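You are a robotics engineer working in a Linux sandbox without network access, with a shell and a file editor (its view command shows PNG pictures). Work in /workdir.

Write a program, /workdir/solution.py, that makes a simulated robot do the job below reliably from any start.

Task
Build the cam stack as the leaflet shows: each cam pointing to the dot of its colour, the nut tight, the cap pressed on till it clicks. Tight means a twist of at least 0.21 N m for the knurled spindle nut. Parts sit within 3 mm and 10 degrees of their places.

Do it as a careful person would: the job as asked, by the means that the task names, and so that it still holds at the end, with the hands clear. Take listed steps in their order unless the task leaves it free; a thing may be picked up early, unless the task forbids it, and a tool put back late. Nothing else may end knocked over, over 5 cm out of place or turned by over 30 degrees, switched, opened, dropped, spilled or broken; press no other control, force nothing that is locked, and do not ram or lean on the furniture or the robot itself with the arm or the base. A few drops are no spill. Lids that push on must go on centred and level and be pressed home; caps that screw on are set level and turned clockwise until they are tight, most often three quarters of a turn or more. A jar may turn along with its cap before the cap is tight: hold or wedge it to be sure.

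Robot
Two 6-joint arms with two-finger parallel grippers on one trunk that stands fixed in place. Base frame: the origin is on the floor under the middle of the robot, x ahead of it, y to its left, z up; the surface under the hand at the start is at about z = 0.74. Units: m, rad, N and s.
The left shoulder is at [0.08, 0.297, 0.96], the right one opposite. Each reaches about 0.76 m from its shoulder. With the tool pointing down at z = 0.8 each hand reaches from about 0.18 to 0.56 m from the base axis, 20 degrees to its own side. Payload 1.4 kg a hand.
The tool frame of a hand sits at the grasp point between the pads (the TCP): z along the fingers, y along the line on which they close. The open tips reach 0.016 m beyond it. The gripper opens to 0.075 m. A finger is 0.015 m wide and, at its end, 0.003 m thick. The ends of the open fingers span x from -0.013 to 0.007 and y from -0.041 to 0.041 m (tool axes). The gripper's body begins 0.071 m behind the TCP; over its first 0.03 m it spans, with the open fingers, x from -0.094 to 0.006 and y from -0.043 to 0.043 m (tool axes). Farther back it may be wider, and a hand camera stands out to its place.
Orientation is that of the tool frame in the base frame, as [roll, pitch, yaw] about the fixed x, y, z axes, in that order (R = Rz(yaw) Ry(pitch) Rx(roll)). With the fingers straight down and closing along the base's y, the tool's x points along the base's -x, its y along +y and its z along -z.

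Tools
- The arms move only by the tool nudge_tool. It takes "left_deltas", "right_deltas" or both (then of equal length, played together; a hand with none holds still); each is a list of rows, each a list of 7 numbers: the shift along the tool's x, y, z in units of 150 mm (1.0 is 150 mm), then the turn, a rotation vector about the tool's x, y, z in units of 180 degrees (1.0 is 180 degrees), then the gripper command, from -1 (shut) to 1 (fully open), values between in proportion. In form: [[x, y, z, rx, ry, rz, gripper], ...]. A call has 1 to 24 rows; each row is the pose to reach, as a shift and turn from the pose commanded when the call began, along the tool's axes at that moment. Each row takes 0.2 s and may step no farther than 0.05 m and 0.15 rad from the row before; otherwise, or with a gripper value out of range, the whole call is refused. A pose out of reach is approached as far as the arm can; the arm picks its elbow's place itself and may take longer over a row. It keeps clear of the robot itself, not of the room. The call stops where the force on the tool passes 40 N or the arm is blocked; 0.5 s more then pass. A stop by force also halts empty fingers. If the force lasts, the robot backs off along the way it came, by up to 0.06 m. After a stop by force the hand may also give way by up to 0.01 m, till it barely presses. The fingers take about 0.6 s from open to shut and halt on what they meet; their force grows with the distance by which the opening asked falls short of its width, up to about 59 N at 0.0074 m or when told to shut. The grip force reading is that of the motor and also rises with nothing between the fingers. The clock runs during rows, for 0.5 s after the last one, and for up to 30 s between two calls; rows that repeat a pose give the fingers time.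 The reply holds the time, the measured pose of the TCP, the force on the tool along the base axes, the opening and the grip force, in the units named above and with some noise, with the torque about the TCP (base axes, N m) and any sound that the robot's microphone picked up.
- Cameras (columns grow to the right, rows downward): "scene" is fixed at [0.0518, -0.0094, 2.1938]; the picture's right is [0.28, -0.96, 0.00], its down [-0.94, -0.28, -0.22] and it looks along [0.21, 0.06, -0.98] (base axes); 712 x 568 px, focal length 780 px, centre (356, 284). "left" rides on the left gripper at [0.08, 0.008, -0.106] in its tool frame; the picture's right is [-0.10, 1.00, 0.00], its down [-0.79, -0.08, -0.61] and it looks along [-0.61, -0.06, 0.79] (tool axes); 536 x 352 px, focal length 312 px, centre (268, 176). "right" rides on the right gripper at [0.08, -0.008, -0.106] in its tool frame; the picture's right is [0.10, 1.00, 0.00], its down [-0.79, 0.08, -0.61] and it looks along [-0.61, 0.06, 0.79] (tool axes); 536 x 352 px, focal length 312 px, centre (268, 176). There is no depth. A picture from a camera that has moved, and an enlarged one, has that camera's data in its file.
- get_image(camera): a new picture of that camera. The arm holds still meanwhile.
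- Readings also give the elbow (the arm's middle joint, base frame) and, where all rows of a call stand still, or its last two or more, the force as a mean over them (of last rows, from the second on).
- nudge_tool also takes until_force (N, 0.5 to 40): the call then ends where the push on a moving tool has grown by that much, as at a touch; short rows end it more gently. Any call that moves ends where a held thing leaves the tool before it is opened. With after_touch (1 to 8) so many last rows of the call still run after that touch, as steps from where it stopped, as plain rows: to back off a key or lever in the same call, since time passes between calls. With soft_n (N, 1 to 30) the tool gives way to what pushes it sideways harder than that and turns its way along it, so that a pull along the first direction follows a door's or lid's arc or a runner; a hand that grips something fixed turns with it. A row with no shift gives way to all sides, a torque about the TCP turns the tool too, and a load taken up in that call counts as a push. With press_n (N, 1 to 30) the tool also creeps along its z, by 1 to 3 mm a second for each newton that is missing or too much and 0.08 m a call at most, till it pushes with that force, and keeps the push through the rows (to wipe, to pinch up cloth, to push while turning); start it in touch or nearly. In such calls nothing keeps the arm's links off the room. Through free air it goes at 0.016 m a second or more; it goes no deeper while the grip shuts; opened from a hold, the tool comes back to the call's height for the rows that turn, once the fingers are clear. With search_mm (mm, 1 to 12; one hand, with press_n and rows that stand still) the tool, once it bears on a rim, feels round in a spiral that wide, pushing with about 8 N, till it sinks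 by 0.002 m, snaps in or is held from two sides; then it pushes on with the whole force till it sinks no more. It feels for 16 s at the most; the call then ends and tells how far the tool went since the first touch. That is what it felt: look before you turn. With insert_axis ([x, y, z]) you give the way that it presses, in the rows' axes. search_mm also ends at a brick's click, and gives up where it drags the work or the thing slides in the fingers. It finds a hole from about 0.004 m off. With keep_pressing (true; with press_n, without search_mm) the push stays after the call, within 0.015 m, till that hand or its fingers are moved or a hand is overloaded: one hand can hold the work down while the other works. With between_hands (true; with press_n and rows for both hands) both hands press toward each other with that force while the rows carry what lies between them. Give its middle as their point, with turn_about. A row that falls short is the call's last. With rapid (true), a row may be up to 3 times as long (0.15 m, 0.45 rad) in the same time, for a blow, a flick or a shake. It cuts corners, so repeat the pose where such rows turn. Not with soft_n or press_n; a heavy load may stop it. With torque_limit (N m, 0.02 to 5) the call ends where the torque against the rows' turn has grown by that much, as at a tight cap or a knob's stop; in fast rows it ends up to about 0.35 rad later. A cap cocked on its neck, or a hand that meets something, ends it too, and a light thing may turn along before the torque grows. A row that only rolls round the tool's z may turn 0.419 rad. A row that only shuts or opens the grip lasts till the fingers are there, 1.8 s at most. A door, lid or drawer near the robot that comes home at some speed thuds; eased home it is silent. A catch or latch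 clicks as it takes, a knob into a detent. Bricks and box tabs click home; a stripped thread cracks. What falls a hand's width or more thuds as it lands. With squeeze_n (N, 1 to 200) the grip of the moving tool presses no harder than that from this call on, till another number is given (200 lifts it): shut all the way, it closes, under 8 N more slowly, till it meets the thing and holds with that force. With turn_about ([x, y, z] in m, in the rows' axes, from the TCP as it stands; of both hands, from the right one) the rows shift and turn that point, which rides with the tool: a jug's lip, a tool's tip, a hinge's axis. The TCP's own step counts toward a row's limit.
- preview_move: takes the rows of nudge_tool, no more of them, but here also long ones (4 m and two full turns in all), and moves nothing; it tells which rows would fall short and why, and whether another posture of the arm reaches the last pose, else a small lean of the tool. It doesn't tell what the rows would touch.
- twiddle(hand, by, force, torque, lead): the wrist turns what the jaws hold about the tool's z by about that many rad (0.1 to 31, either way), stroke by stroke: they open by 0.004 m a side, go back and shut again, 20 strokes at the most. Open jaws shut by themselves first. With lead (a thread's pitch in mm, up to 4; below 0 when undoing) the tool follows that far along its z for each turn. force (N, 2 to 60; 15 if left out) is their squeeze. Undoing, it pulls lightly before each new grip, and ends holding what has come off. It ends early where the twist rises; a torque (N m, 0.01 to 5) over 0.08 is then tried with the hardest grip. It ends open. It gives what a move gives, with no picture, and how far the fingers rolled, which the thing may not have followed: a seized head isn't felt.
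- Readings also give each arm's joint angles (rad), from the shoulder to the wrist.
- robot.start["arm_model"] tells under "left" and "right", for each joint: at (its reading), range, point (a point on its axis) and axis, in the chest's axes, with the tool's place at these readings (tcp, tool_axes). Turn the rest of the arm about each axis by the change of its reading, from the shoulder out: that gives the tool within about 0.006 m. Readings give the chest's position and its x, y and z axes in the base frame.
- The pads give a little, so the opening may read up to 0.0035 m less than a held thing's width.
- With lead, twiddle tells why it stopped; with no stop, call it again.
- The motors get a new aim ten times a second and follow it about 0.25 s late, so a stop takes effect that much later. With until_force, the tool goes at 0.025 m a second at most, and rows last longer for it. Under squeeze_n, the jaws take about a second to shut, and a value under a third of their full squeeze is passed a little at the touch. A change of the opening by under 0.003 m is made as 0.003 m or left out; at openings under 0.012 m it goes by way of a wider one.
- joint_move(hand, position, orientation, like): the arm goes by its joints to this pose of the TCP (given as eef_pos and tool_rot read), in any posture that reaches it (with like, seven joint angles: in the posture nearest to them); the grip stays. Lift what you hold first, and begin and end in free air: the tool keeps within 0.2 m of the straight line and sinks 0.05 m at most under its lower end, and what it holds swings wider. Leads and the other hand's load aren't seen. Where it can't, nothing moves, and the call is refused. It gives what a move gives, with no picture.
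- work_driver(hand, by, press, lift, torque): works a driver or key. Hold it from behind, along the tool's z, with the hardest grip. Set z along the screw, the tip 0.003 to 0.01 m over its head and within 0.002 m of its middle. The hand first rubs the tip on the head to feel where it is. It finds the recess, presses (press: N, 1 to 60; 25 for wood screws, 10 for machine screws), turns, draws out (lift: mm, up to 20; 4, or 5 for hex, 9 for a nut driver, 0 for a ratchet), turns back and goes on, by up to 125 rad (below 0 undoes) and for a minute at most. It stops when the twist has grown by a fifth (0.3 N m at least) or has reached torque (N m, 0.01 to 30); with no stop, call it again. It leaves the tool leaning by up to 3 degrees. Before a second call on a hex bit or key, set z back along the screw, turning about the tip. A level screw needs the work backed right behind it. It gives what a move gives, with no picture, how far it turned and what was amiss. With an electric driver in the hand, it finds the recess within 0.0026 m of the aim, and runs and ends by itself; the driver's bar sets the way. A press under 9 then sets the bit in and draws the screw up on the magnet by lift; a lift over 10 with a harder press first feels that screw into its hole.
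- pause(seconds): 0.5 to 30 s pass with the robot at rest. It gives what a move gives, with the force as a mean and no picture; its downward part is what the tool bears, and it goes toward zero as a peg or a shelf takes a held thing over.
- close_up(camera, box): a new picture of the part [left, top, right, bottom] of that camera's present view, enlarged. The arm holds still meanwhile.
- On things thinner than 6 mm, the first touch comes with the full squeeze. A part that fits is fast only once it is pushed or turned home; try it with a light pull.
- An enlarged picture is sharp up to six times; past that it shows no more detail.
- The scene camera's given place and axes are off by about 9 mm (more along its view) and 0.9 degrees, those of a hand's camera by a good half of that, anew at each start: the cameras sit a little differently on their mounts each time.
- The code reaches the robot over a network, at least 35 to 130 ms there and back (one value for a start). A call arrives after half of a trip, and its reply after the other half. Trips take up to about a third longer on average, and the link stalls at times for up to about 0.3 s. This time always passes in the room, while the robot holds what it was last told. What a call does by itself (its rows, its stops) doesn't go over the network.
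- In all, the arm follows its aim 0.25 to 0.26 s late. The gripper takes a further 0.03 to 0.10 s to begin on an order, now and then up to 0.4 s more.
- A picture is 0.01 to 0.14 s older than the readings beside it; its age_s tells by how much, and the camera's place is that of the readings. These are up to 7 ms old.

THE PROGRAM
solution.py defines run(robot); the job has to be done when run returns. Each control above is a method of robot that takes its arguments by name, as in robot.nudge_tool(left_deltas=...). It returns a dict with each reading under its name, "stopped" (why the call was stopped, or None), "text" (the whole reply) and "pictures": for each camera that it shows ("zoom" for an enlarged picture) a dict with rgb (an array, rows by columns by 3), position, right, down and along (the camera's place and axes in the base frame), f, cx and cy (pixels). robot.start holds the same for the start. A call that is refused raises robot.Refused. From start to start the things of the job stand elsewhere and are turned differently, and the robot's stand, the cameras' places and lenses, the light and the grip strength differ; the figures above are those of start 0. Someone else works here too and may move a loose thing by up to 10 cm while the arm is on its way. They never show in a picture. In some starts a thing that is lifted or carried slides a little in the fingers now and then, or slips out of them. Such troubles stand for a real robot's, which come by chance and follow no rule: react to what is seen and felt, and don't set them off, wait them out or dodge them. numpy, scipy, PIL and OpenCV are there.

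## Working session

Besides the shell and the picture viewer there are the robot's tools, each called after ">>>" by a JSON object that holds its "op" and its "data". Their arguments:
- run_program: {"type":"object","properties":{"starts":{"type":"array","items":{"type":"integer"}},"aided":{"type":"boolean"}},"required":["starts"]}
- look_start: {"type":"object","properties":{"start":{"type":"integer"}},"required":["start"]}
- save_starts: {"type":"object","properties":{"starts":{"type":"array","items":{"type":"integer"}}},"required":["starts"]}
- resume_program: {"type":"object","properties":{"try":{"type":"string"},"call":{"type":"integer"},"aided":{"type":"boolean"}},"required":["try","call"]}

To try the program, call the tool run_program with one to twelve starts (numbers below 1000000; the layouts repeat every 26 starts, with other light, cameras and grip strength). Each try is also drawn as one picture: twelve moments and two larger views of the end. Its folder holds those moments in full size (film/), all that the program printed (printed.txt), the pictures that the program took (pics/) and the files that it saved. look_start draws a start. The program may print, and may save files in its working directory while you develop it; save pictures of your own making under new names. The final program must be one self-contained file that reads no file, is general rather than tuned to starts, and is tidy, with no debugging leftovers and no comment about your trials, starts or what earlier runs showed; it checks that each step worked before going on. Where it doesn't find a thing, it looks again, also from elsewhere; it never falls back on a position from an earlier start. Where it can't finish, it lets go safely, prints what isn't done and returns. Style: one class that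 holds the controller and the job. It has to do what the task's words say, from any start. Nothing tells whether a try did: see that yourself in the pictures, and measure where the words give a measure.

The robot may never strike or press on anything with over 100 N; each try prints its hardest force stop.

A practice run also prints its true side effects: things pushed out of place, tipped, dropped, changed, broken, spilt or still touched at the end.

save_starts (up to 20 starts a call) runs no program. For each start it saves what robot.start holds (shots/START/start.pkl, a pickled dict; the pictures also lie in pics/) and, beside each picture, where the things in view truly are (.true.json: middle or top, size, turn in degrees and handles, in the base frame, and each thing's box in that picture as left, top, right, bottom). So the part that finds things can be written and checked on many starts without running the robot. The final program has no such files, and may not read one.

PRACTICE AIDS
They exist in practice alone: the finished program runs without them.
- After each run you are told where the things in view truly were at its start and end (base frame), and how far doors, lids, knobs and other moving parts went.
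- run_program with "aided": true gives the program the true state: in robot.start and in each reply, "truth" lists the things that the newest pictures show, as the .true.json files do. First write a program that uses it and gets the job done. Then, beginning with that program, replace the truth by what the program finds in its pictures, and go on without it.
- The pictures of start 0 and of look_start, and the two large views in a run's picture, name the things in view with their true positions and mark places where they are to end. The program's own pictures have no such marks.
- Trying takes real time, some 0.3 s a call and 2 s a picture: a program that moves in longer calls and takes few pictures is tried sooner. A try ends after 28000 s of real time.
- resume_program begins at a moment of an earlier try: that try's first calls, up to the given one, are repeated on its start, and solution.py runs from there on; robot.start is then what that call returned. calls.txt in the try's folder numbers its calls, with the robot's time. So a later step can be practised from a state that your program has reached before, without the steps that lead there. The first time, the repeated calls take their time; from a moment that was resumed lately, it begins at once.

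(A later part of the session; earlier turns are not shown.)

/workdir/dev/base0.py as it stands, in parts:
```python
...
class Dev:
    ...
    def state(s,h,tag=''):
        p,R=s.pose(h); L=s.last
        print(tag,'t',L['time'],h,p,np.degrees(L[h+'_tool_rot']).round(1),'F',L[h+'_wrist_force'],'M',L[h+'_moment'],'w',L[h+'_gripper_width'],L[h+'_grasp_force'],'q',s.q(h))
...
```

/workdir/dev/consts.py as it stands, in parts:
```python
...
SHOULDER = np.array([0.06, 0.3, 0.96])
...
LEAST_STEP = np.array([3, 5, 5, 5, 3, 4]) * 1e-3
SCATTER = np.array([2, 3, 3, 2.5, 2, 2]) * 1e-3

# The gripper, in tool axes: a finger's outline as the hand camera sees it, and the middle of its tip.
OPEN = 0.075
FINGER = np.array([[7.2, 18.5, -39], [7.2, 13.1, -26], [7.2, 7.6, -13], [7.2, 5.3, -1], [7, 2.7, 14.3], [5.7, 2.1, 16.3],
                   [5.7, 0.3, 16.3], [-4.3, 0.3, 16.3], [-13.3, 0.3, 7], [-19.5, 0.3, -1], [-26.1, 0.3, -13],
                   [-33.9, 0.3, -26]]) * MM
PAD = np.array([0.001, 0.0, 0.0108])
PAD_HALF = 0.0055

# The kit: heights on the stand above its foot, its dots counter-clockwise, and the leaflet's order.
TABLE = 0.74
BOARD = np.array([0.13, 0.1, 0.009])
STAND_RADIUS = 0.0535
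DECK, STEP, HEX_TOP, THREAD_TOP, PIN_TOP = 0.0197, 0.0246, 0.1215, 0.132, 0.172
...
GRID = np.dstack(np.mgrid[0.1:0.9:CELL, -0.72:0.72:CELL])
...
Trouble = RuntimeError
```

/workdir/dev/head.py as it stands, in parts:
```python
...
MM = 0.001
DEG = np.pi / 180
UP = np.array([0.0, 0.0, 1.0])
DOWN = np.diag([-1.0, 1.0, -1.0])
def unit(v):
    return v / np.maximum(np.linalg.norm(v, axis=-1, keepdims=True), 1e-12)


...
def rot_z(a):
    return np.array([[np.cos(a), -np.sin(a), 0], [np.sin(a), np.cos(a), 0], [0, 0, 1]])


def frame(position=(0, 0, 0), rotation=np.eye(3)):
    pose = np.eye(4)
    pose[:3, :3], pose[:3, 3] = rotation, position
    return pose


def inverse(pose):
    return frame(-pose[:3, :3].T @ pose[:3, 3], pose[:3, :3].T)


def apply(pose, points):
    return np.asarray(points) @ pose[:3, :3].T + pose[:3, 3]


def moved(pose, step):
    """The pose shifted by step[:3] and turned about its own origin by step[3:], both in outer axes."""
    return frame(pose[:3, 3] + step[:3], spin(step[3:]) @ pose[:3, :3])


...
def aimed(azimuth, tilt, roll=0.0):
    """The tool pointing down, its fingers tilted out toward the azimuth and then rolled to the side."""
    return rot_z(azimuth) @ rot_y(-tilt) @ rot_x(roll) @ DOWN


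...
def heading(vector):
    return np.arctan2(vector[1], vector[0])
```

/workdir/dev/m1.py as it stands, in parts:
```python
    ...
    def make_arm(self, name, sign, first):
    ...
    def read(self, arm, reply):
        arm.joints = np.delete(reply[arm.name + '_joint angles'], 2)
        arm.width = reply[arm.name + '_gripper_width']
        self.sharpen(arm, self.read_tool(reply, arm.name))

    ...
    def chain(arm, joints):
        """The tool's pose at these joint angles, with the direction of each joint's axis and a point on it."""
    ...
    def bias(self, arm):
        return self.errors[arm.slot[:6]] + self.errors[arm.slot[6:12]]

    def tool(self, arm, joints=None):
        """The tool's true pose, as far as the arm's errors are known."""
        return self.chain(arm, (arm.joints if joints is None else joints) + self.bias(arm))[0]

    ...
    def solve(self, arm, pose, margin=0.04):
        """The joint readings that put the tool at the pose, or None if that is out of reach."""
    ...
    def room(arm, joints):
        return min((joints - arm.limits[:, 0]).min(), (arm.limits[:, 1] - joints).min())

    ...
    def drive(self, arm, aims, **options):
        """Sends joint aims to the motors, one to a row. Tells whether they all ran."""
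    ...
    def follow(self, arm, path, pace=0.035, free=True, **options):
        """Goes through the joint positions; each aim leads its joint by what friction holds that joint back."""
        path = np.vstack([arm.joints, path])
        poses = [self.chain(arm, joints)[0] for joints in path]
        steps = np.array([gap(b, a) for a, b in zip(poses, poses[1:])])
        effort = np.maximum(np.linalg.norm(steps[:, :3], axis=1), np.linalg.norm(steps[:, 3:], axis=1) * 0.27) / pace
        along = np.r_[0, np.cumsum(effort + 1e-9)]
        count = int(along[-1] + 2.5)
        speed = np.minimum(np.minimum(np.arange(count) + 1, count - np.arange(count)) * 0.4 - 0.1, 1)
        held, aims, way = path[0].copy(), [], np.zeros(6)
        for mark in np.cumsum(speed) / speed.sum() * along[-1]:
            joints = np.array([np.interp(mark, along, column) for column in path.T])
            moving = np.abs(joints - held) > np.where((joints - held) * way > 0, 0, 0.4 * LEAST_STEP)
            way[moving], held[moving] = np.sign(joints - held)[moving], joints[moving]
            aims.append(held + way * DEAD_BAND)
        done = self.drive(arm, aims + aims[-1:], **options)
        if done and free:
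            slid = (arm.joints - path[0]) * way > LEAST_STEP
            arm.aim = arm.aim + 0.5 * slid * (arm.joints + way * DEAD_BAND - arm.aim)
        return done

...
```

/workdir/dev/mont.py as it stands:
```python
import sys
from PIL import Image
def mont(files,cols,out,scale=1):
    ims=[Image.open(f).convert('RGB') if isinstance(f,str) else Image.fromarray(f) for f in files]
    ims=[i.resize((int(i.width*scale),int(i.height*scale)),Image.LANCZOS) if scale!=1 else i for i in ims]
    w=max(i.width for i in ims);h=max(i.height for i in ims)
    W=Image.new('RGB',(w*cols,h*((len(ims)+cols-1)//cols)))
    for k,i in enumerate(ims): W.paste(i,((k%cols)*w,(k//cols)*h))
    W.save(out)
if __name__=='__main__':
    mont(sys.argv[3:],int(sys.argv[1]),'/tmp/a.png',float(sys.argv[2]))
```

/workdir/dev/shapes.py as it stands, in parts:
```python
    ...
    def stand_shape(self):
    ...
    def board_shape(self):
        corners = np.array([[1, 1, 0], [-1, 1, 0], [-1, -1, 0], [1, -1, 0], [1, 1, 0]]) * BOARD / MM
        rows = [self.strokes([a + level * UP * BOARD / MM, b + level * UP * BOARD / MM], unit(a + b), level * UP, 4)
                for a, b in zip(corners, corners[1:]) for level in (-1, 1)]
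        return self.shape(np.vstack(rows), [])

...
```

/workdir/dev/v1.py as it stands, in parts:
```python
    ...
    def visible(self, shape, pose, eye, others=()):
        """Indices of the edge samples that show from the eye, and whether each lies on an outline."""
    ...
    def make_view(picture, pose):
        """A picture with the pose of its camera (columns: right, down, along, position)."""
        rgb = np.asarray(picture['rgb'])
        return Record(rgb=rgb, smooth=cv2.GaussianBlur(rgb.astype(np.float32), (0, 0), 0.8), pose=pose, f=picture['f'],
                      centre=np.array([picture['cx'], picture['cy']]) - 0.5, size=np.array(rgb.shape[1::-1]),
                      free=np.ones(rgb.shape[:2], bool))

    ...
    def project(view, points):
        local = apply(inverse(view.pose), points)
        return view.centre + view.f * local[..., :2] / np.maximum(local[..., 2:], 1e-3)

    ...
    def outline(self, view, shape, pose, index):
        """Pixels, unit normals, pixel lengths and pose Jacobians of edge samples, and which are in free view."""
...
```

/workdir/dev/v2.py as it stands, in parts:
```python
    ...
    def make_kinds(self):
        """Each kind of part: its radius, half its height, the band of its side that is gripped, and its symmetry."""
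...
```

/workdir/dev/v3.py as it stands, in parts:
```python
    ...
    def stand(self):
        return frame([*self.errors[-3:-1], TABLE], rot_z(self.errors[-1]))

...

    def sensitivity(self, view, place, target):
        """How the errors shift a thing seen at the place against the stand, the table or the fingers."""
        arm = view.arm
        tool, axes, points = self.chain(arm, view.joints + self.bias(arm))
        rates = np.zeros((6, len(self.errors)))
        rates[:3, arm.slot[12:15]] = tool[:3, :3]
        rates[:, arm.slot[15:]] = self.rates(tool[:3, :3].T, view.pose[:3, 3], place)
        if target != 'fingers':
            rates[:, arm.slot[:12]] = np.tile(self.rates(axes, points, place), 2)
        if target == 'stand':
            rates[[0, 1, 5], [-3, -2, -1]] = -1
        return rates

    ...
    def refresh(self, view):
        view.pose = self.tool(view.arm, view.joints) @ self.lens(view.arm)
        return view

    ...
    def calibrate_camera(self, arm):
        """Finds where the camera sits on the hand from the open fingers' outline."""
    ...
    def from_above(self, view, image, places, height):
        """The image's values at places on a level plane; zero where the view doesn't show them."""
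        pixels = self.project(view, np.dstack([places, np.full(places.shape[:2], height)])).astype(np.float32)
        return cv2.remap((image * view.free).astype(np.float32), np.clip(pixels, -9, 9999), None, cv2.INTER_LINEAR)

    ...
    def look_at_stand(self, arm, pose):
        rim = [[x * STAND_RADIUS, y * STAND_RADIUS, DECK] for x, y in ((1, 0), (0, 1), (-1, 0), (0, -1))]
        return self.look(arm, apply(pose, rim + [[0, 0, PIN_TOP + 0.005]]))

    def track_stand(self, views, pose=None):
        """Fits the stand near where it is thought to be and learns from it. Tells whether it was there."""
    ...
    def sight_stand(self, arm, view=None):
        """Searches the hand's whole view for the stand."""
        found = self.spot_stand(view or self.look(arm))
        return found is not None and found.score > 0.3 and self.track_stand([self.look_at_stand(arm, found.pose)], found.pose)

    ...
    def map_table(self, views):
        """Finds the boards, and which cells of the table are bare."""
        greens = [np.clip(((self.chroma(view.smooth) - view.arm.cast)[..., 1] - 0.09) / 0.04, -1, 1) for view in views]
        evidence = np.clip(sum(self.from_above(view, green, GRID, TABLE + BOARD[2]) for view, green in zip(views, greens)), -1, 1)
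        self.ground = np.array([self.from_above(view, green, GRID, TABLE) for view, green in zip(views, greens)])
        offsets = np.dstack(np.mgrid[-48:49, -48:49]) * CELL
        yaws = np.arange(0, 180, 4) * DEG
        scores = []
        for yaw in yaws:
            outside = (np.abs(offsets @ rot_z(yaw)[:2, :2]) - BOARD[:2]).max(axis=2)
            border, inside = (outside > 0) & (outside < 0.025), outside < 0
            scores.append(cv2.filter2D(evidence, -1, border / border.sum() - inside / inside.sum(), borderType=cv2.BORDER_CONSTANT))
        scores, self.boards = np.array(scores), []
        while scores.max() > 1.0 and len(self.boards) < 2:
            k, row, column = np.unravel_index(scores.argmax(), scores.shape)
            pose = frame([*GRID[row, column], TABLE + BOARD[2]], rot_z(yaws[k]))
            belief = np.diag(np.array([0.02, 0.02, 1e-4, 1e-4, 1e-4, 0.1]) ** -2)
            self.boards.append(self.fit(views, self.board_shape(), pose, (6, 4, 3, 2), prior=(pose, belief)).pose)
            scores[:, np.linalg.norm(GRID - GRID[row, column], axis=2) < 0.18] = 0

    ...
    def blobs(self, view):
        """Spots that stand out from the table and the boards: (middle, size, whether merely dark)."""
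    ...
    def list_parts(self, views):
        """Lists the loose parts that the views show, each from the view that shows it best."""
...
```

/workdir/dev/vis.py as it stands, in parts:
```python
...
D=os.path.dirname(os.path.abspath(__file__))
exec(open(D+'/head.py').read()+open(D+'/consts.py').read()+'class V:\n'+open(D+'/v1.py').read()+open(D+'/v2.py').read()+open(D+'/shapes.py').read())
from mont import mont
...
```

View /workdir/start0/pics/000_scene.png

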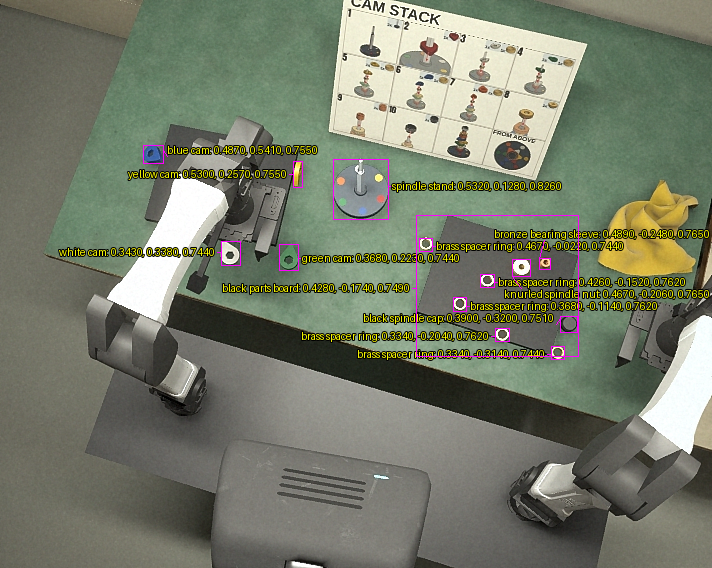

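```bash
cd /workdir; cat dev/t1.py; ls runs | tail -20; python3 -c "
import json
d=json.load(open('shots/0/pics/000_scene.true.json'))
print(json.dumps(d)[:5000])
" 2>&1 | head -50; ls shots/0 shots/0/pics
```

```text
    def __init__(self, robot):
        self.robot = robot
        self.errors = np.zeros(27)
        self.arms = [self.make_arm('left', 1, 0), self.make_arm('right', -1, 12)]

def ori(az,tilt,roll=0): return rot_z(az)@rot_y(-tilt)@DOWN@rot_z(roll)
def run(robot):
    import pickle
    from PIL import Image
    J=CamStacker(robot); L,R=J.arms; out=[]
    J.follow(R,[J.solve(R,frame([.3,-.4,.98],ori(0,.1)))])
    J.follow(L,[J.solve(L,frame([.32,.14,1.01],ori(-1.0,0.1)))]); k=0
    J.follow(R,[J.solve(R,frame([.36,-.05,.96],ori(.9,1.0)))])
    for tilt,roll,w,x in ((1.3,0,.05,0),(1.3,1.57,.05,0),(1.3,-1.57,.05,0),(1.3,-1.57,.05,.03)):
        T=frame(np.array([.35,.15,.86])+x*np.array([.3,1,0]),ori(1.1,tilt,roll)); q=J.solve(R,T)
        if q is None: print('no'); continue
        R.opening=w; J.follow(R,[q])
        for box in (None,[134,10,402,186]):
            p=robot.get_image(camera='left')['pictures']['left'] if box is None else robot.close_up(camera='left',box=box)['pictures']['zoom']
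            Image.fromarray(p['rgb']).save(f'g{k}{"a" if box is None else "z"}.png'); out.append((p,J.tool(R),R.width))
        k+=1
    pickle.dump(out,open('out.pkl','wb'))
003_start18
004_start13
005_start18
006_start0
006_start18
006_start22
006_start37
007_start22
007_start44
008_start6
008_start7
009_start13
009_start5
009_start9
010_start6
010_start9
011_start6
{"time_s": 0.0, "things": [{"name": "spindle stand", "centre": [0.532, 0.128, 0.826], "size": [0.107, 0.107, 0.172], "yaw": -39.0, "tilt": 0, "foot_top_z": [0.74, 0.912], "box": [333, 159, 388, 219]}, {"name": "red cam", "centre": [0.519, 0.431, 0.762], "size": [0.049, 0.036, 0.009], "yaw": -90.0, "tilt": 0, "foot_top_z": [0.758, 0.767]}, {"name": "brass spacer ring", "centre": [0.368, -0.114, 0.762], "size": [0.024, 0.024, 0.009], "yaw": 31.0, "tilt": 0, "foot_top_z": [0.758, 0.767], "box": [453, 297, 466, 311]}, {"name": "white cam", "centre": [0.343, 0.338, 0.744], "size": [0.049, 0.036, 0.009], "yaw": 44.0, "tilt": 0, "foot_top_z": [0.74, 0.749], "box": [221, 241, 240, 265]}, {"name": "brass spacer ring", "centre": [0.426, -0.152, 0.762], "size": [0.024, 0.024, 0.009], "yaw": 98.0, "tilt": 0, "foot_top_z": [0.758, 0.767], "box": [480, 274, 494, 287]}, {"name": "green cam", "centre": [0.368, 0.223, 0.744], "size": [0.049, 0.036, 0.009], "yaw": 9.0, "tilt": 0, "foot_top_z": [0.74, 0.749], "box": [279, 244, 298, 270]}, {"name": "brass spacer ring", "centre": [0.334, -0.204, 0.762], "size": [0.024, 0.024, 0.009], "yaw": 134.0, "tilt": 0, "foot_top_z": [0.758, 0.767], "box": [495, 328, 509, 341]}, {"name": "yellow cam", "centre": [0.53, 0.257, 0.755], "size": [0.049, 0.036, 0.009], "yaw": -175.0, "tilt": 90, "foot_top_z": [0.727, 0.783], "box": [293, 161, 302, 187]}, {"name": "brass spacer ring", "centre": [0.467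, -0.022, 0.744], "size": [0.024, 0.024, 0.009], "yaw": -74.0, "tilt": 0, "foot_top_z": [0.74, 0.749], "box": [419, 238, 432, 251]}, {"name": "blue cam", "centre": [0.487, 0.541, 0.755], "size": [0.049, 0.036, 0.009], "yaw": -110.0, "tilt": 26, "foot_top_z": [0.737, 0.772], "box": [143, 145, 163, 163]}, {"name": "brass spacer ring", "centre": [0.334, -0.314, 0.744], "size": [0.024, 0.024, 0.009], "yaw": -176.0, "tilt": 0, "foot_top_z": [0.74, 0.749], "box": [551, 346, 564, 359]}, {"name": "orange cam", "centre": [0.323, 0.446, 0.744], "size": [0.049, 0.036, 0.009], "yaw": 97.0, "tilt": 0, "foot_top_z": [0.74, 0.749]}, {"name": "bronze bearing sleeve", "centre": [0.489, -0.248, 0.765], "size": [0.018, 0.018, 0.014], "yaw": 55.0, "tilt": 0, "foot_top_z": [0.758, 0.772], "box": [539, 258, 550, 269]}, {"name": "knurled spindle nut", "centre": [0.467, -0.206, 0.765], "size": [0.032, 0.032, 0.015], "yaw": -92.0, "tilt": 0, "foot_top_z": [0.758, 0.773], "box": [512, 259, 530, 276]}, {"name": "black spindle cap", "centre": [0.39, -0.32, 0.751], "size": [0.03, 0.03, 0.022], "yaw": 126.0, "tilt": 0, "foot_top_z": [0.74, 0.762], "box": [560, 316, 577, 332]}, {"name": "black parts board", "centre": [0.428, -0.174, 0.749], "size": [0.26, 0.2, 0.018], "yaw": -92.0, "tilt": 0, "foot_top_z": [0.74, 0.758], "box": [416, 215, 578, 356]}]}
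shots/0:
pics
start.pkl

shots/0/pics:
000_left.json
000_left.png
000_left.true.json
000_right.json
000_right.png
000_right.true.json
000_scene.json
000_scene.png
000_scene.true.json
```

```bash
cd /workdir; ls runs/009_start9 runs/009_start9/pics | head -60; python3 -c "
import pickle,numpy as np
s=pickle.load(open('shots/0/start.pkl','rb'))
print(s['arm_model']['left']['range'],s['arm_model']['right']['range'])
print(s.keys())
"; cat dev/e5.py | head -70
```

```text
runs/009_start9:
calls.txt
film
film.png
left0a.png
left10a.png
left11a.png
left12a.png
left13a.png
left14a.png
left15a.png
left16a.png
left17a.png
left18a.png
left19a.png
left1a.png
left20a.png
left21a.png
left2a.png
left3a.png
left4a.png
left5a.png
left6a.png
left7a.png
left8a.png
left9a.png
leftf0.png
leftf24.png
leftf36.png
leftf50.png
leftf75.png
leftfz0.png
leftfz24.png
leftfz36.png
leftfz50.png
leftfz75.png
log.pkl
pics
printed.txt
right0a.png
right10a.png
right11a.png
right12a.png
right13a.png
right14a.png
right15a.png
right16a.png
right17a.png
right18a.png
right19a.png
right1a.png
right20a.png
right21a.png
right2a.png
right3a.png
right4a.png
right5a.png
right6a.png
right7a.png
right8a.png
[[-2.58309, 3.01942], [-1.53589, 2.05949], [0.0, 0.0], [0.03491, 3.05433], [-1.53589, 1.53589], [0.03491, 3.10669], [-2.05949, 2.05949]] [[-2.58309, 3.01942], [-1.53589, 2.05949], [0.0, 0.0], [0.03491, 3.05433], [-1.53589, 1.53589], [0.03491, 3.10669], [-2.05949, 2.05949]]
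dict_keys(['stopped', 'text', 'time', 'left_eef_pos', 'left_tool_rot', 'left_wrist_force', 'left_moment', 'left_gripper_width', 'left_grasp_force', 'left_joint angles', 'left_elbow', 'right_eef_pos', 'right_tool_rot', 'right_wrist_force', 'right_moment', 'right_gripper_width', 'right_grasp_force', 'right_joint angles', 'right_elbow', 'chest position', 'chest axes', 'pictures', 'arm_model'])
def run(robot):
    d=Dev(robot); rng=np.random.default_rng(1)
    S=np.array(truth(robot.start,'stand')[0]['centre']); S[2]=.74; d.log.append(('thing',truth(robot.start,'stand')[0]))
    def zoom(h,c,pts,pad=10,name=None):
        uv=proj(c,pts); lo=uv.min(0)-pad; hi=uv.max(0)+pad; m=(lo+hi)/2; w=min(max((hi-lo)[0]/2,(hi-lo)[1]/2*536/352,45),268)
        m=np.clip(m,[w,w*352/536],[536-w,352-w*352/536]); return d.pic(h,[m[0]-w,m[1]-w*352/536,m[0]+w,m[1]+w*352/536],name=name)
    for h in ('left','right'):
        az0=np.arctan2(S[1]-.3*SG[h],S[0]-.06)
        d.go(h,[.3,.2*SG[h],1.0],ori(az0,.1))
        n=0
        while n<22:
            az=az0+rng.uniform(-1,1)*1.2; tilt=rng.uniform(0,.5); R=ori(az,tilt)@Rx(rng.uniform(-.2,.2))
            P=S+[0,0,rng.uniform(.215,.26)]+np.r_[rng.uniform(-.05,.05,2),0]-np.array([np.cos(az),np.sin(az),0])*(.03+tilt*.3)
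            if margin(h,P,R)<.05: continue
            d.go(h,P,R,hold=2); c=d.pic(h,name=f'{h}{n}a')
            zoom(h,c,S+np.array([[x,y,.01] for x in(-.045,.045) for y in (-.045,.045)]),12)
            zoom(h,c,S+np.array([[0,0,.11],[0,0,.175]]),20); n+=1
            if n%4==0:
              for k in range(3):
                d.rel(h,rng.uniform(-.005,.005,3),rng.uniform(-.02,.02,3),hold=2); c=d.pic(h); zoom(h,c,S+np.array([[x,y,.01] for x in(-.045,.045) for y in (-.045,.045)]),12); zoom(h,c,S+np.array([[0,0,.11],[0,0,.175]]),20)
        d.go(h,[.28,.42*SG[h],.98],DOWN)
        for w in (.075,.05,.036,.024,0):
            d.grip(h,w); d.pic(h,name=f'{h}f{int(w*1000)}'); d.pic(h,[160,90,376,232],name=f'{h}fz{int(w*1000)}')
        d.grip(h,.075)
    d.save()
```

```bash
cd /workdir/runs/009_start9; python3 ../../dev/mont.py 3 1 left0a.png left3a.png left7a.png right0a.png leftf75.png leftf24.png
```

```text
(no output)
```

View /tmp/a.png

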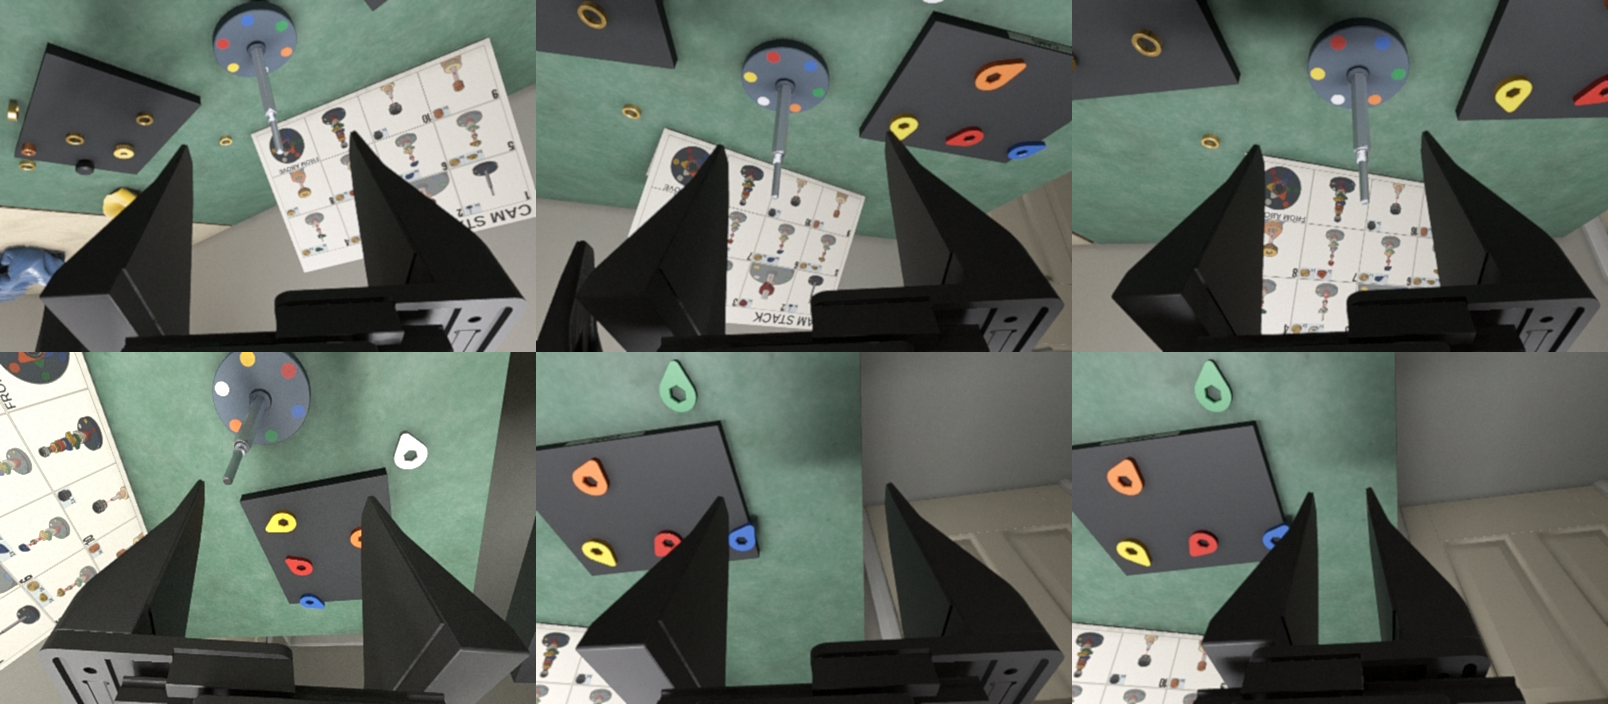

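```bash
cd /workdir/dev; cat > init.py <<'EOF'


class CamStacker:
    """Builds the cam stack.

    The joint readings are off by a few degrees, so each look at the stand or the table also refines an estimate
    of those errors; parts are measured against the fingers, and the fingers against the stand.
    """

    def __init__(self, robot):
        self.robot = robot
        self.kinds = self.make_kinds()
        self.assembly = self.stand_shape()
        self.stacked = []
        self.parts, self.boards, self.bare = [], [], None
        # For each arm six joint offsets, six of play and six of the camera's mount; then the stand's x, y and yaw.
        self.errors = np.zeros(39)
        self.doubt = np.diag(np.square(([0.035] * 6 + [PLAY] * 6 + [0.005] * 3 + [0.007] * 3) * 2 + [1, 1, 3]))
        self.arms = [self.make_arm('left', 1, 0), self.make_arm('right', -1, 18)]
        self.reply = robot.start
EOF
cat > g1.py <<'EOF'

    # ------------------------------------------------------- keeping clear of things

    @staticmethod
    def hand_balls(opening):
        """Balls (x, y, z, radius) that fill the hand, in tool axes."""
        balls = []
        for z, back, thick in FIN:
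            radius = thick / 2
            count = int((7 - back - thick) / max(thick, 3)) + 2
            balls += [[x, side * (opening / MM / 2 + radius), z, radius]
                      for x in np.linspace(back + radius, 7 - radius, count) for side in (1, -1)]
        balls += [[x, y, -82, 22] for x in (-76, -55, -34, -13) for y in (-26, 0, 26)]
        balls += [[-44, 0, z, 40] for z in (-125, -160, -195)] + [[80, 0, -106, 20], [45, 0, -115, 15]]
        return np.array(balls) * MM

    def obstacles(self, arm, spare=()):
        """Boxes (pose, three half sizes) and cylinders (pose, radius and half height) that the arm has to avoid."""
        if self.bare is None:
            return [(frame([0.55, 0, TABLE]), (0.2, 1, PIN_TOP + 0.01)), (frame([0, 0, TABLE]), (1, 1, 0.05))]
        things = [(frame([0, 0, TABLE - 1]), (2, 2, 1))] + [(board, BOARD) for board in self.boards]
        things += [(self.tool(other) @ frame([-0.02, 0, -0.1]), (0.11, 0.12)) for other in self.arms if other is not arm]
        bodies = [(part.kind, part.pose) for part in self.parts if not any(part is other for other in spare)]
        if 'stand' not in spare:
            things += [(self.stand, size) for size in ((STAND_RADIUS, DECK), (0.008, HEX_TOP), (0.005, PIN_TOP))]
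            bodies += [(kind, self.stand @ seat) for kind, seat in self.stacked]
        for kind, pose in bodies:
            things.append((pose, (kind.radius, kind.half)))
            if kind.keyed:
                things.append((pose @ frame([0.02, 0, 0]), (0.011, kind.half)))
        return things

    @staticmethod
    def distances(points, things):
        """How far each point lies outside the nearest of the things."""
        nearest = np.full(points.shape[:-1], np.inf)
        for pose, size in things:
            local = np.abs(apply(inverse(pose), points))
            if len(size) == 2:
                local = np.stack([np.hypot(local[..., 0], local[..., 1]), local[..., 2]], axis=-1)
            beyond = local - size
            nearest = np.minimum(nearest, np.linalg.norm(np.maximum(beyond, 0), axis=-1) + np.minimum(beyond.max(axis=-1), 0))
        return nearest

    def clearance(self, arm, path, things, opening=None, loaded=True):
        """The room around the hand, its load and the forearm at each of the joint positions."""
        balls = self.hand_balls(arm.opening if opening is None else opening)
        if loaded and arm.held is not None:
            shape = arm.held.kind.shape
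            balls = np.vstack([balls, np.c_[apply(arm.held.grasp, shape.points[::23]), np.zeros(len(shape.points[::23]))]])
        points = []
        for joints in path:
            pose, _, links = self.chain(arm, joints + self.bias(arm))
            points.append(np.vstack([apply(pose, balls[:, :3]), np.linspace(links[2], links[3], 5), links[4]]))
        return (self.distances(np.array(points), things) - np.r_[balls[:, 3], [0.055] * 6]).min(axis=1)

    def travel(self, arm, goal):
        """Goes to the joint position through free air, by way of raised positions where the direct way is too close."""
        things = self.obstacles(arm)
        ends = self.clearance(arm, [arm.joints, goal], things)
        lifts = [np.array([0, -up, fold, up - fold, 0, 0]) * share for up, fold in ((0, 0), (0.25, 0), (0.5, 0), (0.5, 0.3), (0.9, 0.4), (0.1, -0.2))
                 for share in (1,)]
        lifts += [np.array([0, -up, 0, 0, 0, 0]) for up in (0.2, 0.45)]
        routes = [np.array([arm.joints, arm.joints + first, goal + last, goal]) for first in lifts for last in lifts]
        routes = [route for route in routes if min(self.room(arm, joints) for joints in route[1:3]) > -0.01]
        best, most = None, -np.inf
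        for route in sorted(routes, key=lambda route: np.linalg.norm(np.diff(route, axis=0) * LEVERS, axis=1).sum()):
            path = np.vstack([np.linspace(a, b, int(np.linalg.norm((b - a) * LEVERS) / 0.015) + 2)[1:] for a, b in zip(route, route[1:])])
            away = np.linalg.norm((path[:, None] - route[[0, -1]]) * LEVERS, axis=2)
            wanted = np.minimum((ends - 0.003 + 0.15 * away).min(axis=1), 0.035)
            spare = (self.clearance(arm, path, things) - wanted).min()
            if spare > most:
                best, most = path, spare
            if spare >= 0:
                break
        if most < -0.025:
            raise Trouble('the %s arm has no free way' % arm.name)
        if not self.follow(arm, best):
            raise Trouble('the %s arm was stopped on its way' % arm.name)

    def park(self, arm):
        rest = self.solve(arm, frame(REST * [1, arm.sign, 1], DOWN))
        if np.abs(rest - arm.joints).max() > 0.15:
            self.travel(arm, rest)

    def take_turn(self, arm):
        """Clears the way for this arm."""
        for other in self.arms:
            if other is not arm:
                self.park(other)

    # ---------------------------------------------------------------- looking about

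    def face(self, arm, point, distance, swing=0.0):
        """Moves the camera to where it shows the point above the fingers. Tells whether there is such a place."""
        lens = self.lens(arm)
        ahead = lens[:3, 3] + np.outer(distance * np.array([1, 1.15, 1.3, 1.5]), lens[:3, :3] @ unit(np.array([0, -0.28, 1])))
        azimuth = heading(point - SHOULDER * [1, arm.sign, 1]) + swing
        options = []
        for k, turn, tilt in itertools.product(range(4), np.arange(-40, 41, 20) * DEG, np.arange(-16, 50, 8) * DEG):
            rotation = aimed(azimuth + turn, tilt)
            joints = self.solve(arm, frame(point - rotation @ ahead[k], rotation), 0.1)
            if joints is not None:
                options.append((0.2 * k + abs(turn) + abs(tilt), joints))
        things = self.obstacles(arm)
        for _, joints in sorted(options, key=lambda option: option[0]):
            if self.clearance(arm, [joints], things)[0] > 0.03:
                self.travel(arm, joints)
                return True
        return False

    def scan(self, arm):
        """Pictures of all of the table that the arm can reach."""
        self.take_turn(arm)
        views = []
        for reach, bearing in SCAN:
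            point = SHOULDER * [1, arm.sign, 0] + TABLE * UP + rot_z(arm.sign * bearing * DEG) @ [reach, 0, 0]
            if self.face(arm, point, 0.34):
                views.append(self.look(arm))
        return views

    def see_stand(self, arm):
        """Measures the stand from where the hand is, searching the whole view if it has been moved."""
        return self.track_stand([self.look_at_stand(arm, self.stand)]) or self.sight_stand(arm)

    def study_stand(self, arm, views):
        """Finds the stand in the views and looks at it from three sides, which shows the arm's errors."""
        sightings = [found for found in map(self.spot_stand, views) if found is not None]
        if not sightings:
            return False
        place, seen = max(sightings, key=lambda found: found.score * found.seen).pose[:3, 3], 0
        for swing in (0, 60 * DEG, -60 * DEG):
            if self.face(arm, place + 0.03 * UP, 0.3, swing) and (self.see_stand(arm) if seen else self.sight_stand(arm)):
                place, seen = self.stand[:3, 3], seen + 1
        return seen >= 2

    def survey(self):
        """Finds the stand, the boards and all loose parts."""
        views, found = [], False
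        for arm in self.arms:
            views += self.scan(arm)
            found |= self.study_stand(arm, views)
        if not found:
            raise Trouble('the stand is not to be seen')
        views = [self.refresh(view) for view in views]
        self.map_table(views)
        self.list_parts(views)
EOF
python3 - <<'EOF'
import re
s=open('g1.py').read()
s=s.replace("""        lifts = [np.array([0, -up, fold, up - fold, 0, 0]) * share for up, fold in ((0, 0), (0.25, 0), (0.5, 0), (0.5, 0.3), (0.9, 0.4), (0.1, -0.2))
                 for share in (1,)]
        lifts += [np.array([0, -up, 0, 0, 0, 0]) for up in (0.2, 0.45)]
        routes = [np.array([arm.joints, arm.joints + first, goal + last, goal]) for first in lifts for last in lifts]
""","""        routes = [np.array([arm.joints, arm.joints + first, goal + last, goal]) for first in LIFTS for last in LIFTS]
""")
open('g1.py','w').write(s)
s=open('consts.py').read()
s=s.replace("""SCATTER = np.array([2, 3, 3, 2.5, 2, 2]) * 1e-3
""","""SCATTER = np.array([2, 3, 3, 2.5, 2, 2]) * 1e-3
PLAY = 0.003

# Travel: how far each joint moves the hand, ways to raise it, its resting place, and where it looks (reach, bearing).
LEVERS = np.array([0.45, 0.45, 0.35, 0.25, 0.18, 0.1])
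LIFTS = np.array([[0, -back, fold, pitch, 0, 0] for back, fold, pitch in (
    (0, 0, 0), (0.2, 0, 0), (0.45, 0, 0), (0.25, 0, 0.25), (0.5, 0, 0.3), (0.6, 0.3, 0.1), (1.0, 0.4, 0.1), (0.1, -0.25, 0.2))])
REST = np.array([0.24, 0.44, 0.99])
SCAN = ((0.26, 25), (0.42, 22), (0.57, 12), (0.57, -22), (0.42, -32), (0.27, -35))
""")
s=s.replace("""PAD = np.array(""","""FIN = ((15, -5.6, 2.5), (12, -8.5, 3), (9, -11.4, 3.6), (5.5, -14.8, 4.2), (1.5, -18.6, 5), (-3.5, -23.2, 5.8),
       (-9, -28, 7), (-16, -34, 9), (-25, -42, 12.5), (-36, -58, 17), (-48, -92, 21))
PAD = np.array(""")
s=s.replace("a finger's outline as the hand camera sees it, and the middle of its tip.","a finger's outline as the hand camera sees it, its cross-sections in mm\n# (z, back edge, thickness), and the middle of its tip.")
open('consts.py','w').write(s)
s=open('m1.py').read()
s=s.replace("""        done = self.drive(arm, aims + aims[-1:], **options)
""","""        done = self.drive(arm, aims + aims[-1:], **options)
        self.loosen(arm, np.abs(path[-1] - path[0]).max())
""")
open('m1.py','w').write(s)
s=open('v3.py').read()
s=s.replace("""    def sensitivity(""","""    def loosen(self, arm, turned):
        \"\"\"What is known of the joints' play fades as they turn.\"\"\"
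        play, kept = arm.slot[6:12], np.exp(-turned)
        self.errors[play] *= kept
        self.doubt[play, :] *= kept
        self.doubt[:, play] *= kept
        self.doubt[play, play] += (1 - kept ** 2) * PLAY ** 2

    def sensitivity(""")
s=s.replace("""        self.ground = np.array([self.from_above(view, green, GRID, TABLE) for view, green in zip(views, greens)])
""","""        self.bare = np.max([self.from_above(view, green, GRID, TABLE) for view, green in zip(views, greens)], axis=0) > 0.3
""")
open('v3.py','w').write(s)
EOF
cat > build.sh <<'EOF'
#!/bin/bash
# usage: build.sh [tail]  -> ../solution.py
cd /workdir/dev
{ cat head.py consts.py init.py m1.py; echo; cat v1.py | sed -n '1,/# -* pictures/p' | head -n -1; cat shapes.py; echo; sed -n '/# -* pictures/,$p' v1.py; echo; cat v2.py; echo; cat v3.py g1.py; [ -f g2.py ] && cat g2.py;  [ -f job.py ] && cat job.py; } > lib.py
if [ -n "$1" ]; then cat lib.py dbg.py $1 > ../solution.py; else cat lib.py end.py > ../solution.py; fi
python3 -c "compile(open('/workdir/solution.py').read(),'s','exec')"
EOF
chmod +x build.sh
cat > dbg.py <<'EOF'


import pickle, time, traceback
from PIL import Image
np.set_printoptions(precision=4, suppress=True, linewidth=200)
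class Spy:
    def __init__(s, robot):
        s.r = robot; s.start = robot.start; s.Refused = robot.Refused; s.truth = {}; s.last = robot.start.get('truth'); s.n = 0; s.t = 0
    def __getattr__(s, name):
        def call(**k):
            r = getattr(s.r, name)(**k); s.n += 1; s.t = r.get('time', s.t)
            if r.get('truth'): s.last = r['truth']
            return r
        return call
LOG = open('log.txt', 'w')
def log(*a):
    print(*a, file=LOG, flush=True)
def slim(view):
    return dict(rgb=view.rgb, f=view.f, centre=view.centre, pose=view.pose, free=np.packbits(view.free), arm=view.arm.name, joints=view.joints, cast=view.arm.cast)
EOF
cat > s1.py <<'EOF'
class Dbg(CamStacker):
    def map_table(s, views):
        s.views = views; super().map_table(views)
    def learn(s, views, found, target, *a, **k):
        ok = super().learn(views, found, target, *a, **k)
        log('learn', views[0].arm.name, target, 'score %.2f seen %.2f' % (found.score, found.seen), ok, s.errors[-3:], s.errors[views[0].arm.slot[:6]], s.errors[views[0].arm.slot[12:]])
        return ok
    def look(s, arm, points=None, pad=12):
        v = super().look(arm, points, pad); s.truths.append(s.robot.last); return v
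def run(robot):
    t0 = time.time()
    J = Dbg(Spy(robot)); J.truths = []
    try:
        for arm in J.arms:
            J.park(arm)
            log('camera', J.calibrate_camera(arm))
        J.survey()
    except Exception:
        traceback.print_exc()
    pickle.dump(dict(views=[slim(v) for v in J.views], errors=J.errors, doubt=J.doubt, truths=J.truths, boards=J.boards, start=robot.start,
                     joints=[a.joints for a in J.arms]), open('state.pkl', 'wb'))
    print('parts', ''.join(p.kind.name[:3] + '%.0f ' % (100 * p.merit) for p in J.parts), 'calls', J.robot.n, 'real %.0f' % (time.time() - t0))
EOF
./build.sh s1.py; wc lib.py
```

```text
 1131  7568 62631 lib.py
```

>>> {"op": "run_program", "data": {"starts": [0], "aided": true}}

```text
start 0: the program ran to its end; ended at 64 s after 47 calls; force stops 0; side effects: none; picture: runs/012_start0/film.png
truly, at the start (base frame, m): spindle stand middle [0.532, 0.128, 0.826], turned -39.0 degrees; red cam middle [0.519, 0.431, 0.762], turned -90.0 degrees; brass spacer ring middle [0.368, -0.114, 0.762], turned 31.0 degrees; white cam middle [0.343, 0.338, 0.744], turned 44.0 degrees; brass spacer ring middle [0.426, -0.152, 0.762], turned 98.0 degrees; green cam middle [0.368, 0.223, 0.744], turned 9.0 degrees; brass spacer ring middle [0.334, -0.204, 0.762], turned 134.0 degrees; yellow cam middle [0.53, 0.257, 0.755], turned -175.0 degrees; brass spacer ring middle [0.467, -0.022, 0.744], turned -74.0 degrees; blue cam middle [0.487, 0.541, 0.755], turned -110.0 degrees; brass spacer ring middle [0.334, -0.314, 0.744], turned -176.0 degrees; orange cam middle [0.323, 0.446, 0.744], turned 97.0 degrees; bronze bearing sleeve middle [0.489, -0.248, 0.765], turned 55.0 degrees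; knurled spindle nut middle [0.467, -0.206, 0.765], turned -92.0 degrees; black spindle cap middle [0.39, -0.32, 0.751], turned 126.0 degrees; black parts board middle [0.428, -0.174, 0.749], turned -92.0 degrees
truly, at the end (base frame, m): spindle stand middle [0.532, 0.128, 0.826], turned -39.0 degrees; red cam middle [0.519, 0.431, 0.762], turned -90.0 degrees; brass spacer ring middle [0.368, -0.114, 0.762], turned 31.0 degrees; white cam middle [0.343, 0.338, 0.744], turned 44.0 degrees; brass spacer ring middle [0.426, -0.152, 0.762], turned 98.0 degrees; green cam middle [0.368, 0.223, 0.744], turned 9.0 degrees; brass spacer ring middle [0.334, -0.204, 0.762], turned 134.0 degrees; yellow cam middle [0.53, 0.257, 0.755], turned -175.0 degrees; brass spacer ring middle [0.467, -0.022, 0.744], turned -74.0 degrees; blue cam middle [0.487, 0.541, 0.755], turned -110.0 degrees; brass spacer ring middle [0.334, -0.314, 0.744], turned -176.0 degrees; orange cam middle [0.323, 0.446, 0.744], turned 97.0 degrees; bronze bearing sleeve middle [0.489, -0.248, 0.765], turned 55.0 degrees; knurled spindle nut middle [0.467, -0.206, 0.765], turned -92.0 degrees; black spindle cap middle [0.39, -0.32, 0.751], turned 126.0 degrees; black parts board middle [0.47, 0.392, 0.749], turned -85.0 degrees
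parts cam88 rin85 cam83 cam83 cam82 cam81 rin79 rin78 nut75 sle75 rin74 cam71 rin70 rin70 cam70 rin70 cam69 cam69 sle69 cam65 cap64 cam64 cam62 sle62 sle62 cam61 cap51 cam50 nut48 cap48 sle47 rin47 rin46 cap44 cap44 cap43 cap43 cap43 cap35 cap31 sle28 cap28 nut26  calls 47 real 108
```

```bash
cd /workdir/dev; wc -l head.py consts.py init.py m1.py v1.py shapes.py v2.py v3.py g1.py; grep -c "def " lib.py; grep "def " lib.py | sort | uniq -d; cat ../runs/012_start0/log.txt
cat > off.py <<'EOF'
import pickle,glob,sys,os,time,json
D=os.path.dirname(os.path.abspath(__file__))
exec(open(D+'/lib.py').read())
from mont import mont
np.set_printoptions(precision=4,suppress=True,linewidth=200)
KINDS=None
def load(folder,cls=None):
    global KINDS
    d=pickle.load(open(folder+'/state.pkl','rb'))
    cls=cls or CamStacker
    if KINDS is not None: cls.make_kinds=lambda s:KINDS
    J=cls(Record(start=d['start'])); KINDS=J.kinds
    J.errors,J.doubt=d['errors'],d['doubt']
    for a,q in zip(J.arms,d['joints']): a.joints=q
    views=[]
    for v in d['views']:
        w=J.make_view(dict(rgb=v['rgb'],f=v['f'],cx=v['centre'][0]+.5,cy=v['centre'][1]+.5),v['pose'])
        w.free=np.unpackbits(v['free'])[:w.free.size].reshape(w.free.shape)>0
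        w.arm=J.arms[v['arm']=='right']; w.arm.cast=v['cast']; w.joints=v['joints']; views.append(w)
    things=[]
    for t in d['truths'][::-1]:
        for x in t or []:
            if not any(y['name']==x['name'] and (('ring' not in x['name'] and 'board' not in x['name']) or np.linalg.norm(np.subtract(y['centre'],x['centre']))<.012) for y in things): things.append(x)
    return J,views,things,d
def draw(J,view,items,scale=1,gamma=1,others=()):
    im=cv2.resize((255*(view.rgb/255.)**gamma).astype(np.uint8),None,fx=scale,fy=scale,interpolation=cv2.INTER_CUBIC)
    for shape,pose in items:
        idx,rim=J.visible(shape,pose,view.pose[:3,3],others)
        px,n,l,j,ins=J.outline(view,shape,pose,idx)
        for p,r in zip(px[ins],rim[ins]): cv2.circle(im,tuple(np.rint(((p+.5)*scale-.5)*16).astype(int)),8,(255,0,255) if r else (0,255,255),-1,cv2.LINE_AA,4)
    return im
EOF
cat > o1.py <<'EOF'
from off import *
J,views,things,d=load(sys.argv[1])
J.map_table(views); print([(b[:3,3],heading(b[:3,0])/DEG) for b in J.boards],[(t['centre'],t['yaw']) for t in things if 'board' in t['name']])
ims=[]
for v in views:
    im=draw(J,v,[(J.board_shape(),b) for b in J.boards]+[(J.assembly,J.stand)])
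    im[~v.free]//=2
    for m,s,dark in J.blobs(v):
        cv2.circle(im,tuple(np.rint(J.project(v,m)).astype(int)),int(s*400)+4,(255,0,0) if not dark else (0,0,255),1)
    ims.append(im)
mont(ims,3,'/tmp/a.png')
EOF
python3 o1.py ../runs/012_start0
```

```text
   90 head.py
   52 consts.py
   20 init.py
  175 m1.py
  179 v1.py
   60 shapes.py
  115 v2.py
  292 v3.py
  144 g1.py
 1127 total
99
learn left fingers score 0.90 seen 1.00 True [0. 0. 0.] [0. 0. 0. 0. 0. 0.] [ 0.0038  0.0012 -0.0077 -0.0003 -0.0035  0.0021]
camera True
camera False
learn left stand score 0.73 seen 1.00 True [ 0.5272  0.129  -0.6891] [ 0.0001  0.0001  0.0046  0.0106  0.0014 -0.0001] [ 0.0038  0.0012 -0.0077 -0.0003 -0.0034  0.0021]
learn left stand score 0.72 seen 0.96 True [ 0.525   0.129  -0.6666] [ 0.0016 -0.0107  0.0203  0.0079  0.0053  0.026 ] [ 0.0038  0.0012 -0.0073  0.0004 -0.0052  0.0023]
learn left stand score 0.66 seen 0.97 True [ 0.5249  0.1297 -0.6708] [ 0.0011 -0.0164  0.0289  0.0038  0.0055  0.0211] [ 0.0037  0.0013 -0.0073  0.0007 -0.0047  0.0025]
learn right stand score 0.69 seen 0.99 True [ 0.5231  0.1252 -0.6764] [-0.0195  0.0163  0.0022  0.0191 -0.0228  0.0645] [-0.0029  0.0016 -0.0006 -0.0007  0.0013  0.0022]
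learn right stand score 0.74 seen 0.95 True [ 0.5246  0.129  -0.6675] [-0.0084 -0.002   0.0163  0.0231 -0.0183  0.0638] [-0.0096 -0.0009  0.0051 -0.0024  0.0031  0.003 ]
learn right stand score 0.80 seen 0.94 True [ 0.5245  0.1288 -0.6719] [-0.0096 -0.0115  0.0269  0.0166 -0.0214  0.0691] [-0.0093 -0.0005  0.0067 -0.002   0.0075  0.0031]
[(array([ 0.4166, -0.1738,  0.749 ]), np.float64(88.05277907701017)), (array([0.4594, 0.3907, 0.749 ]), np.float64(94.14594143585907))] [([0.47, 0.392, 0.749], -85.0), ([0.428, -0.174, 0.749], -92.0)]
```

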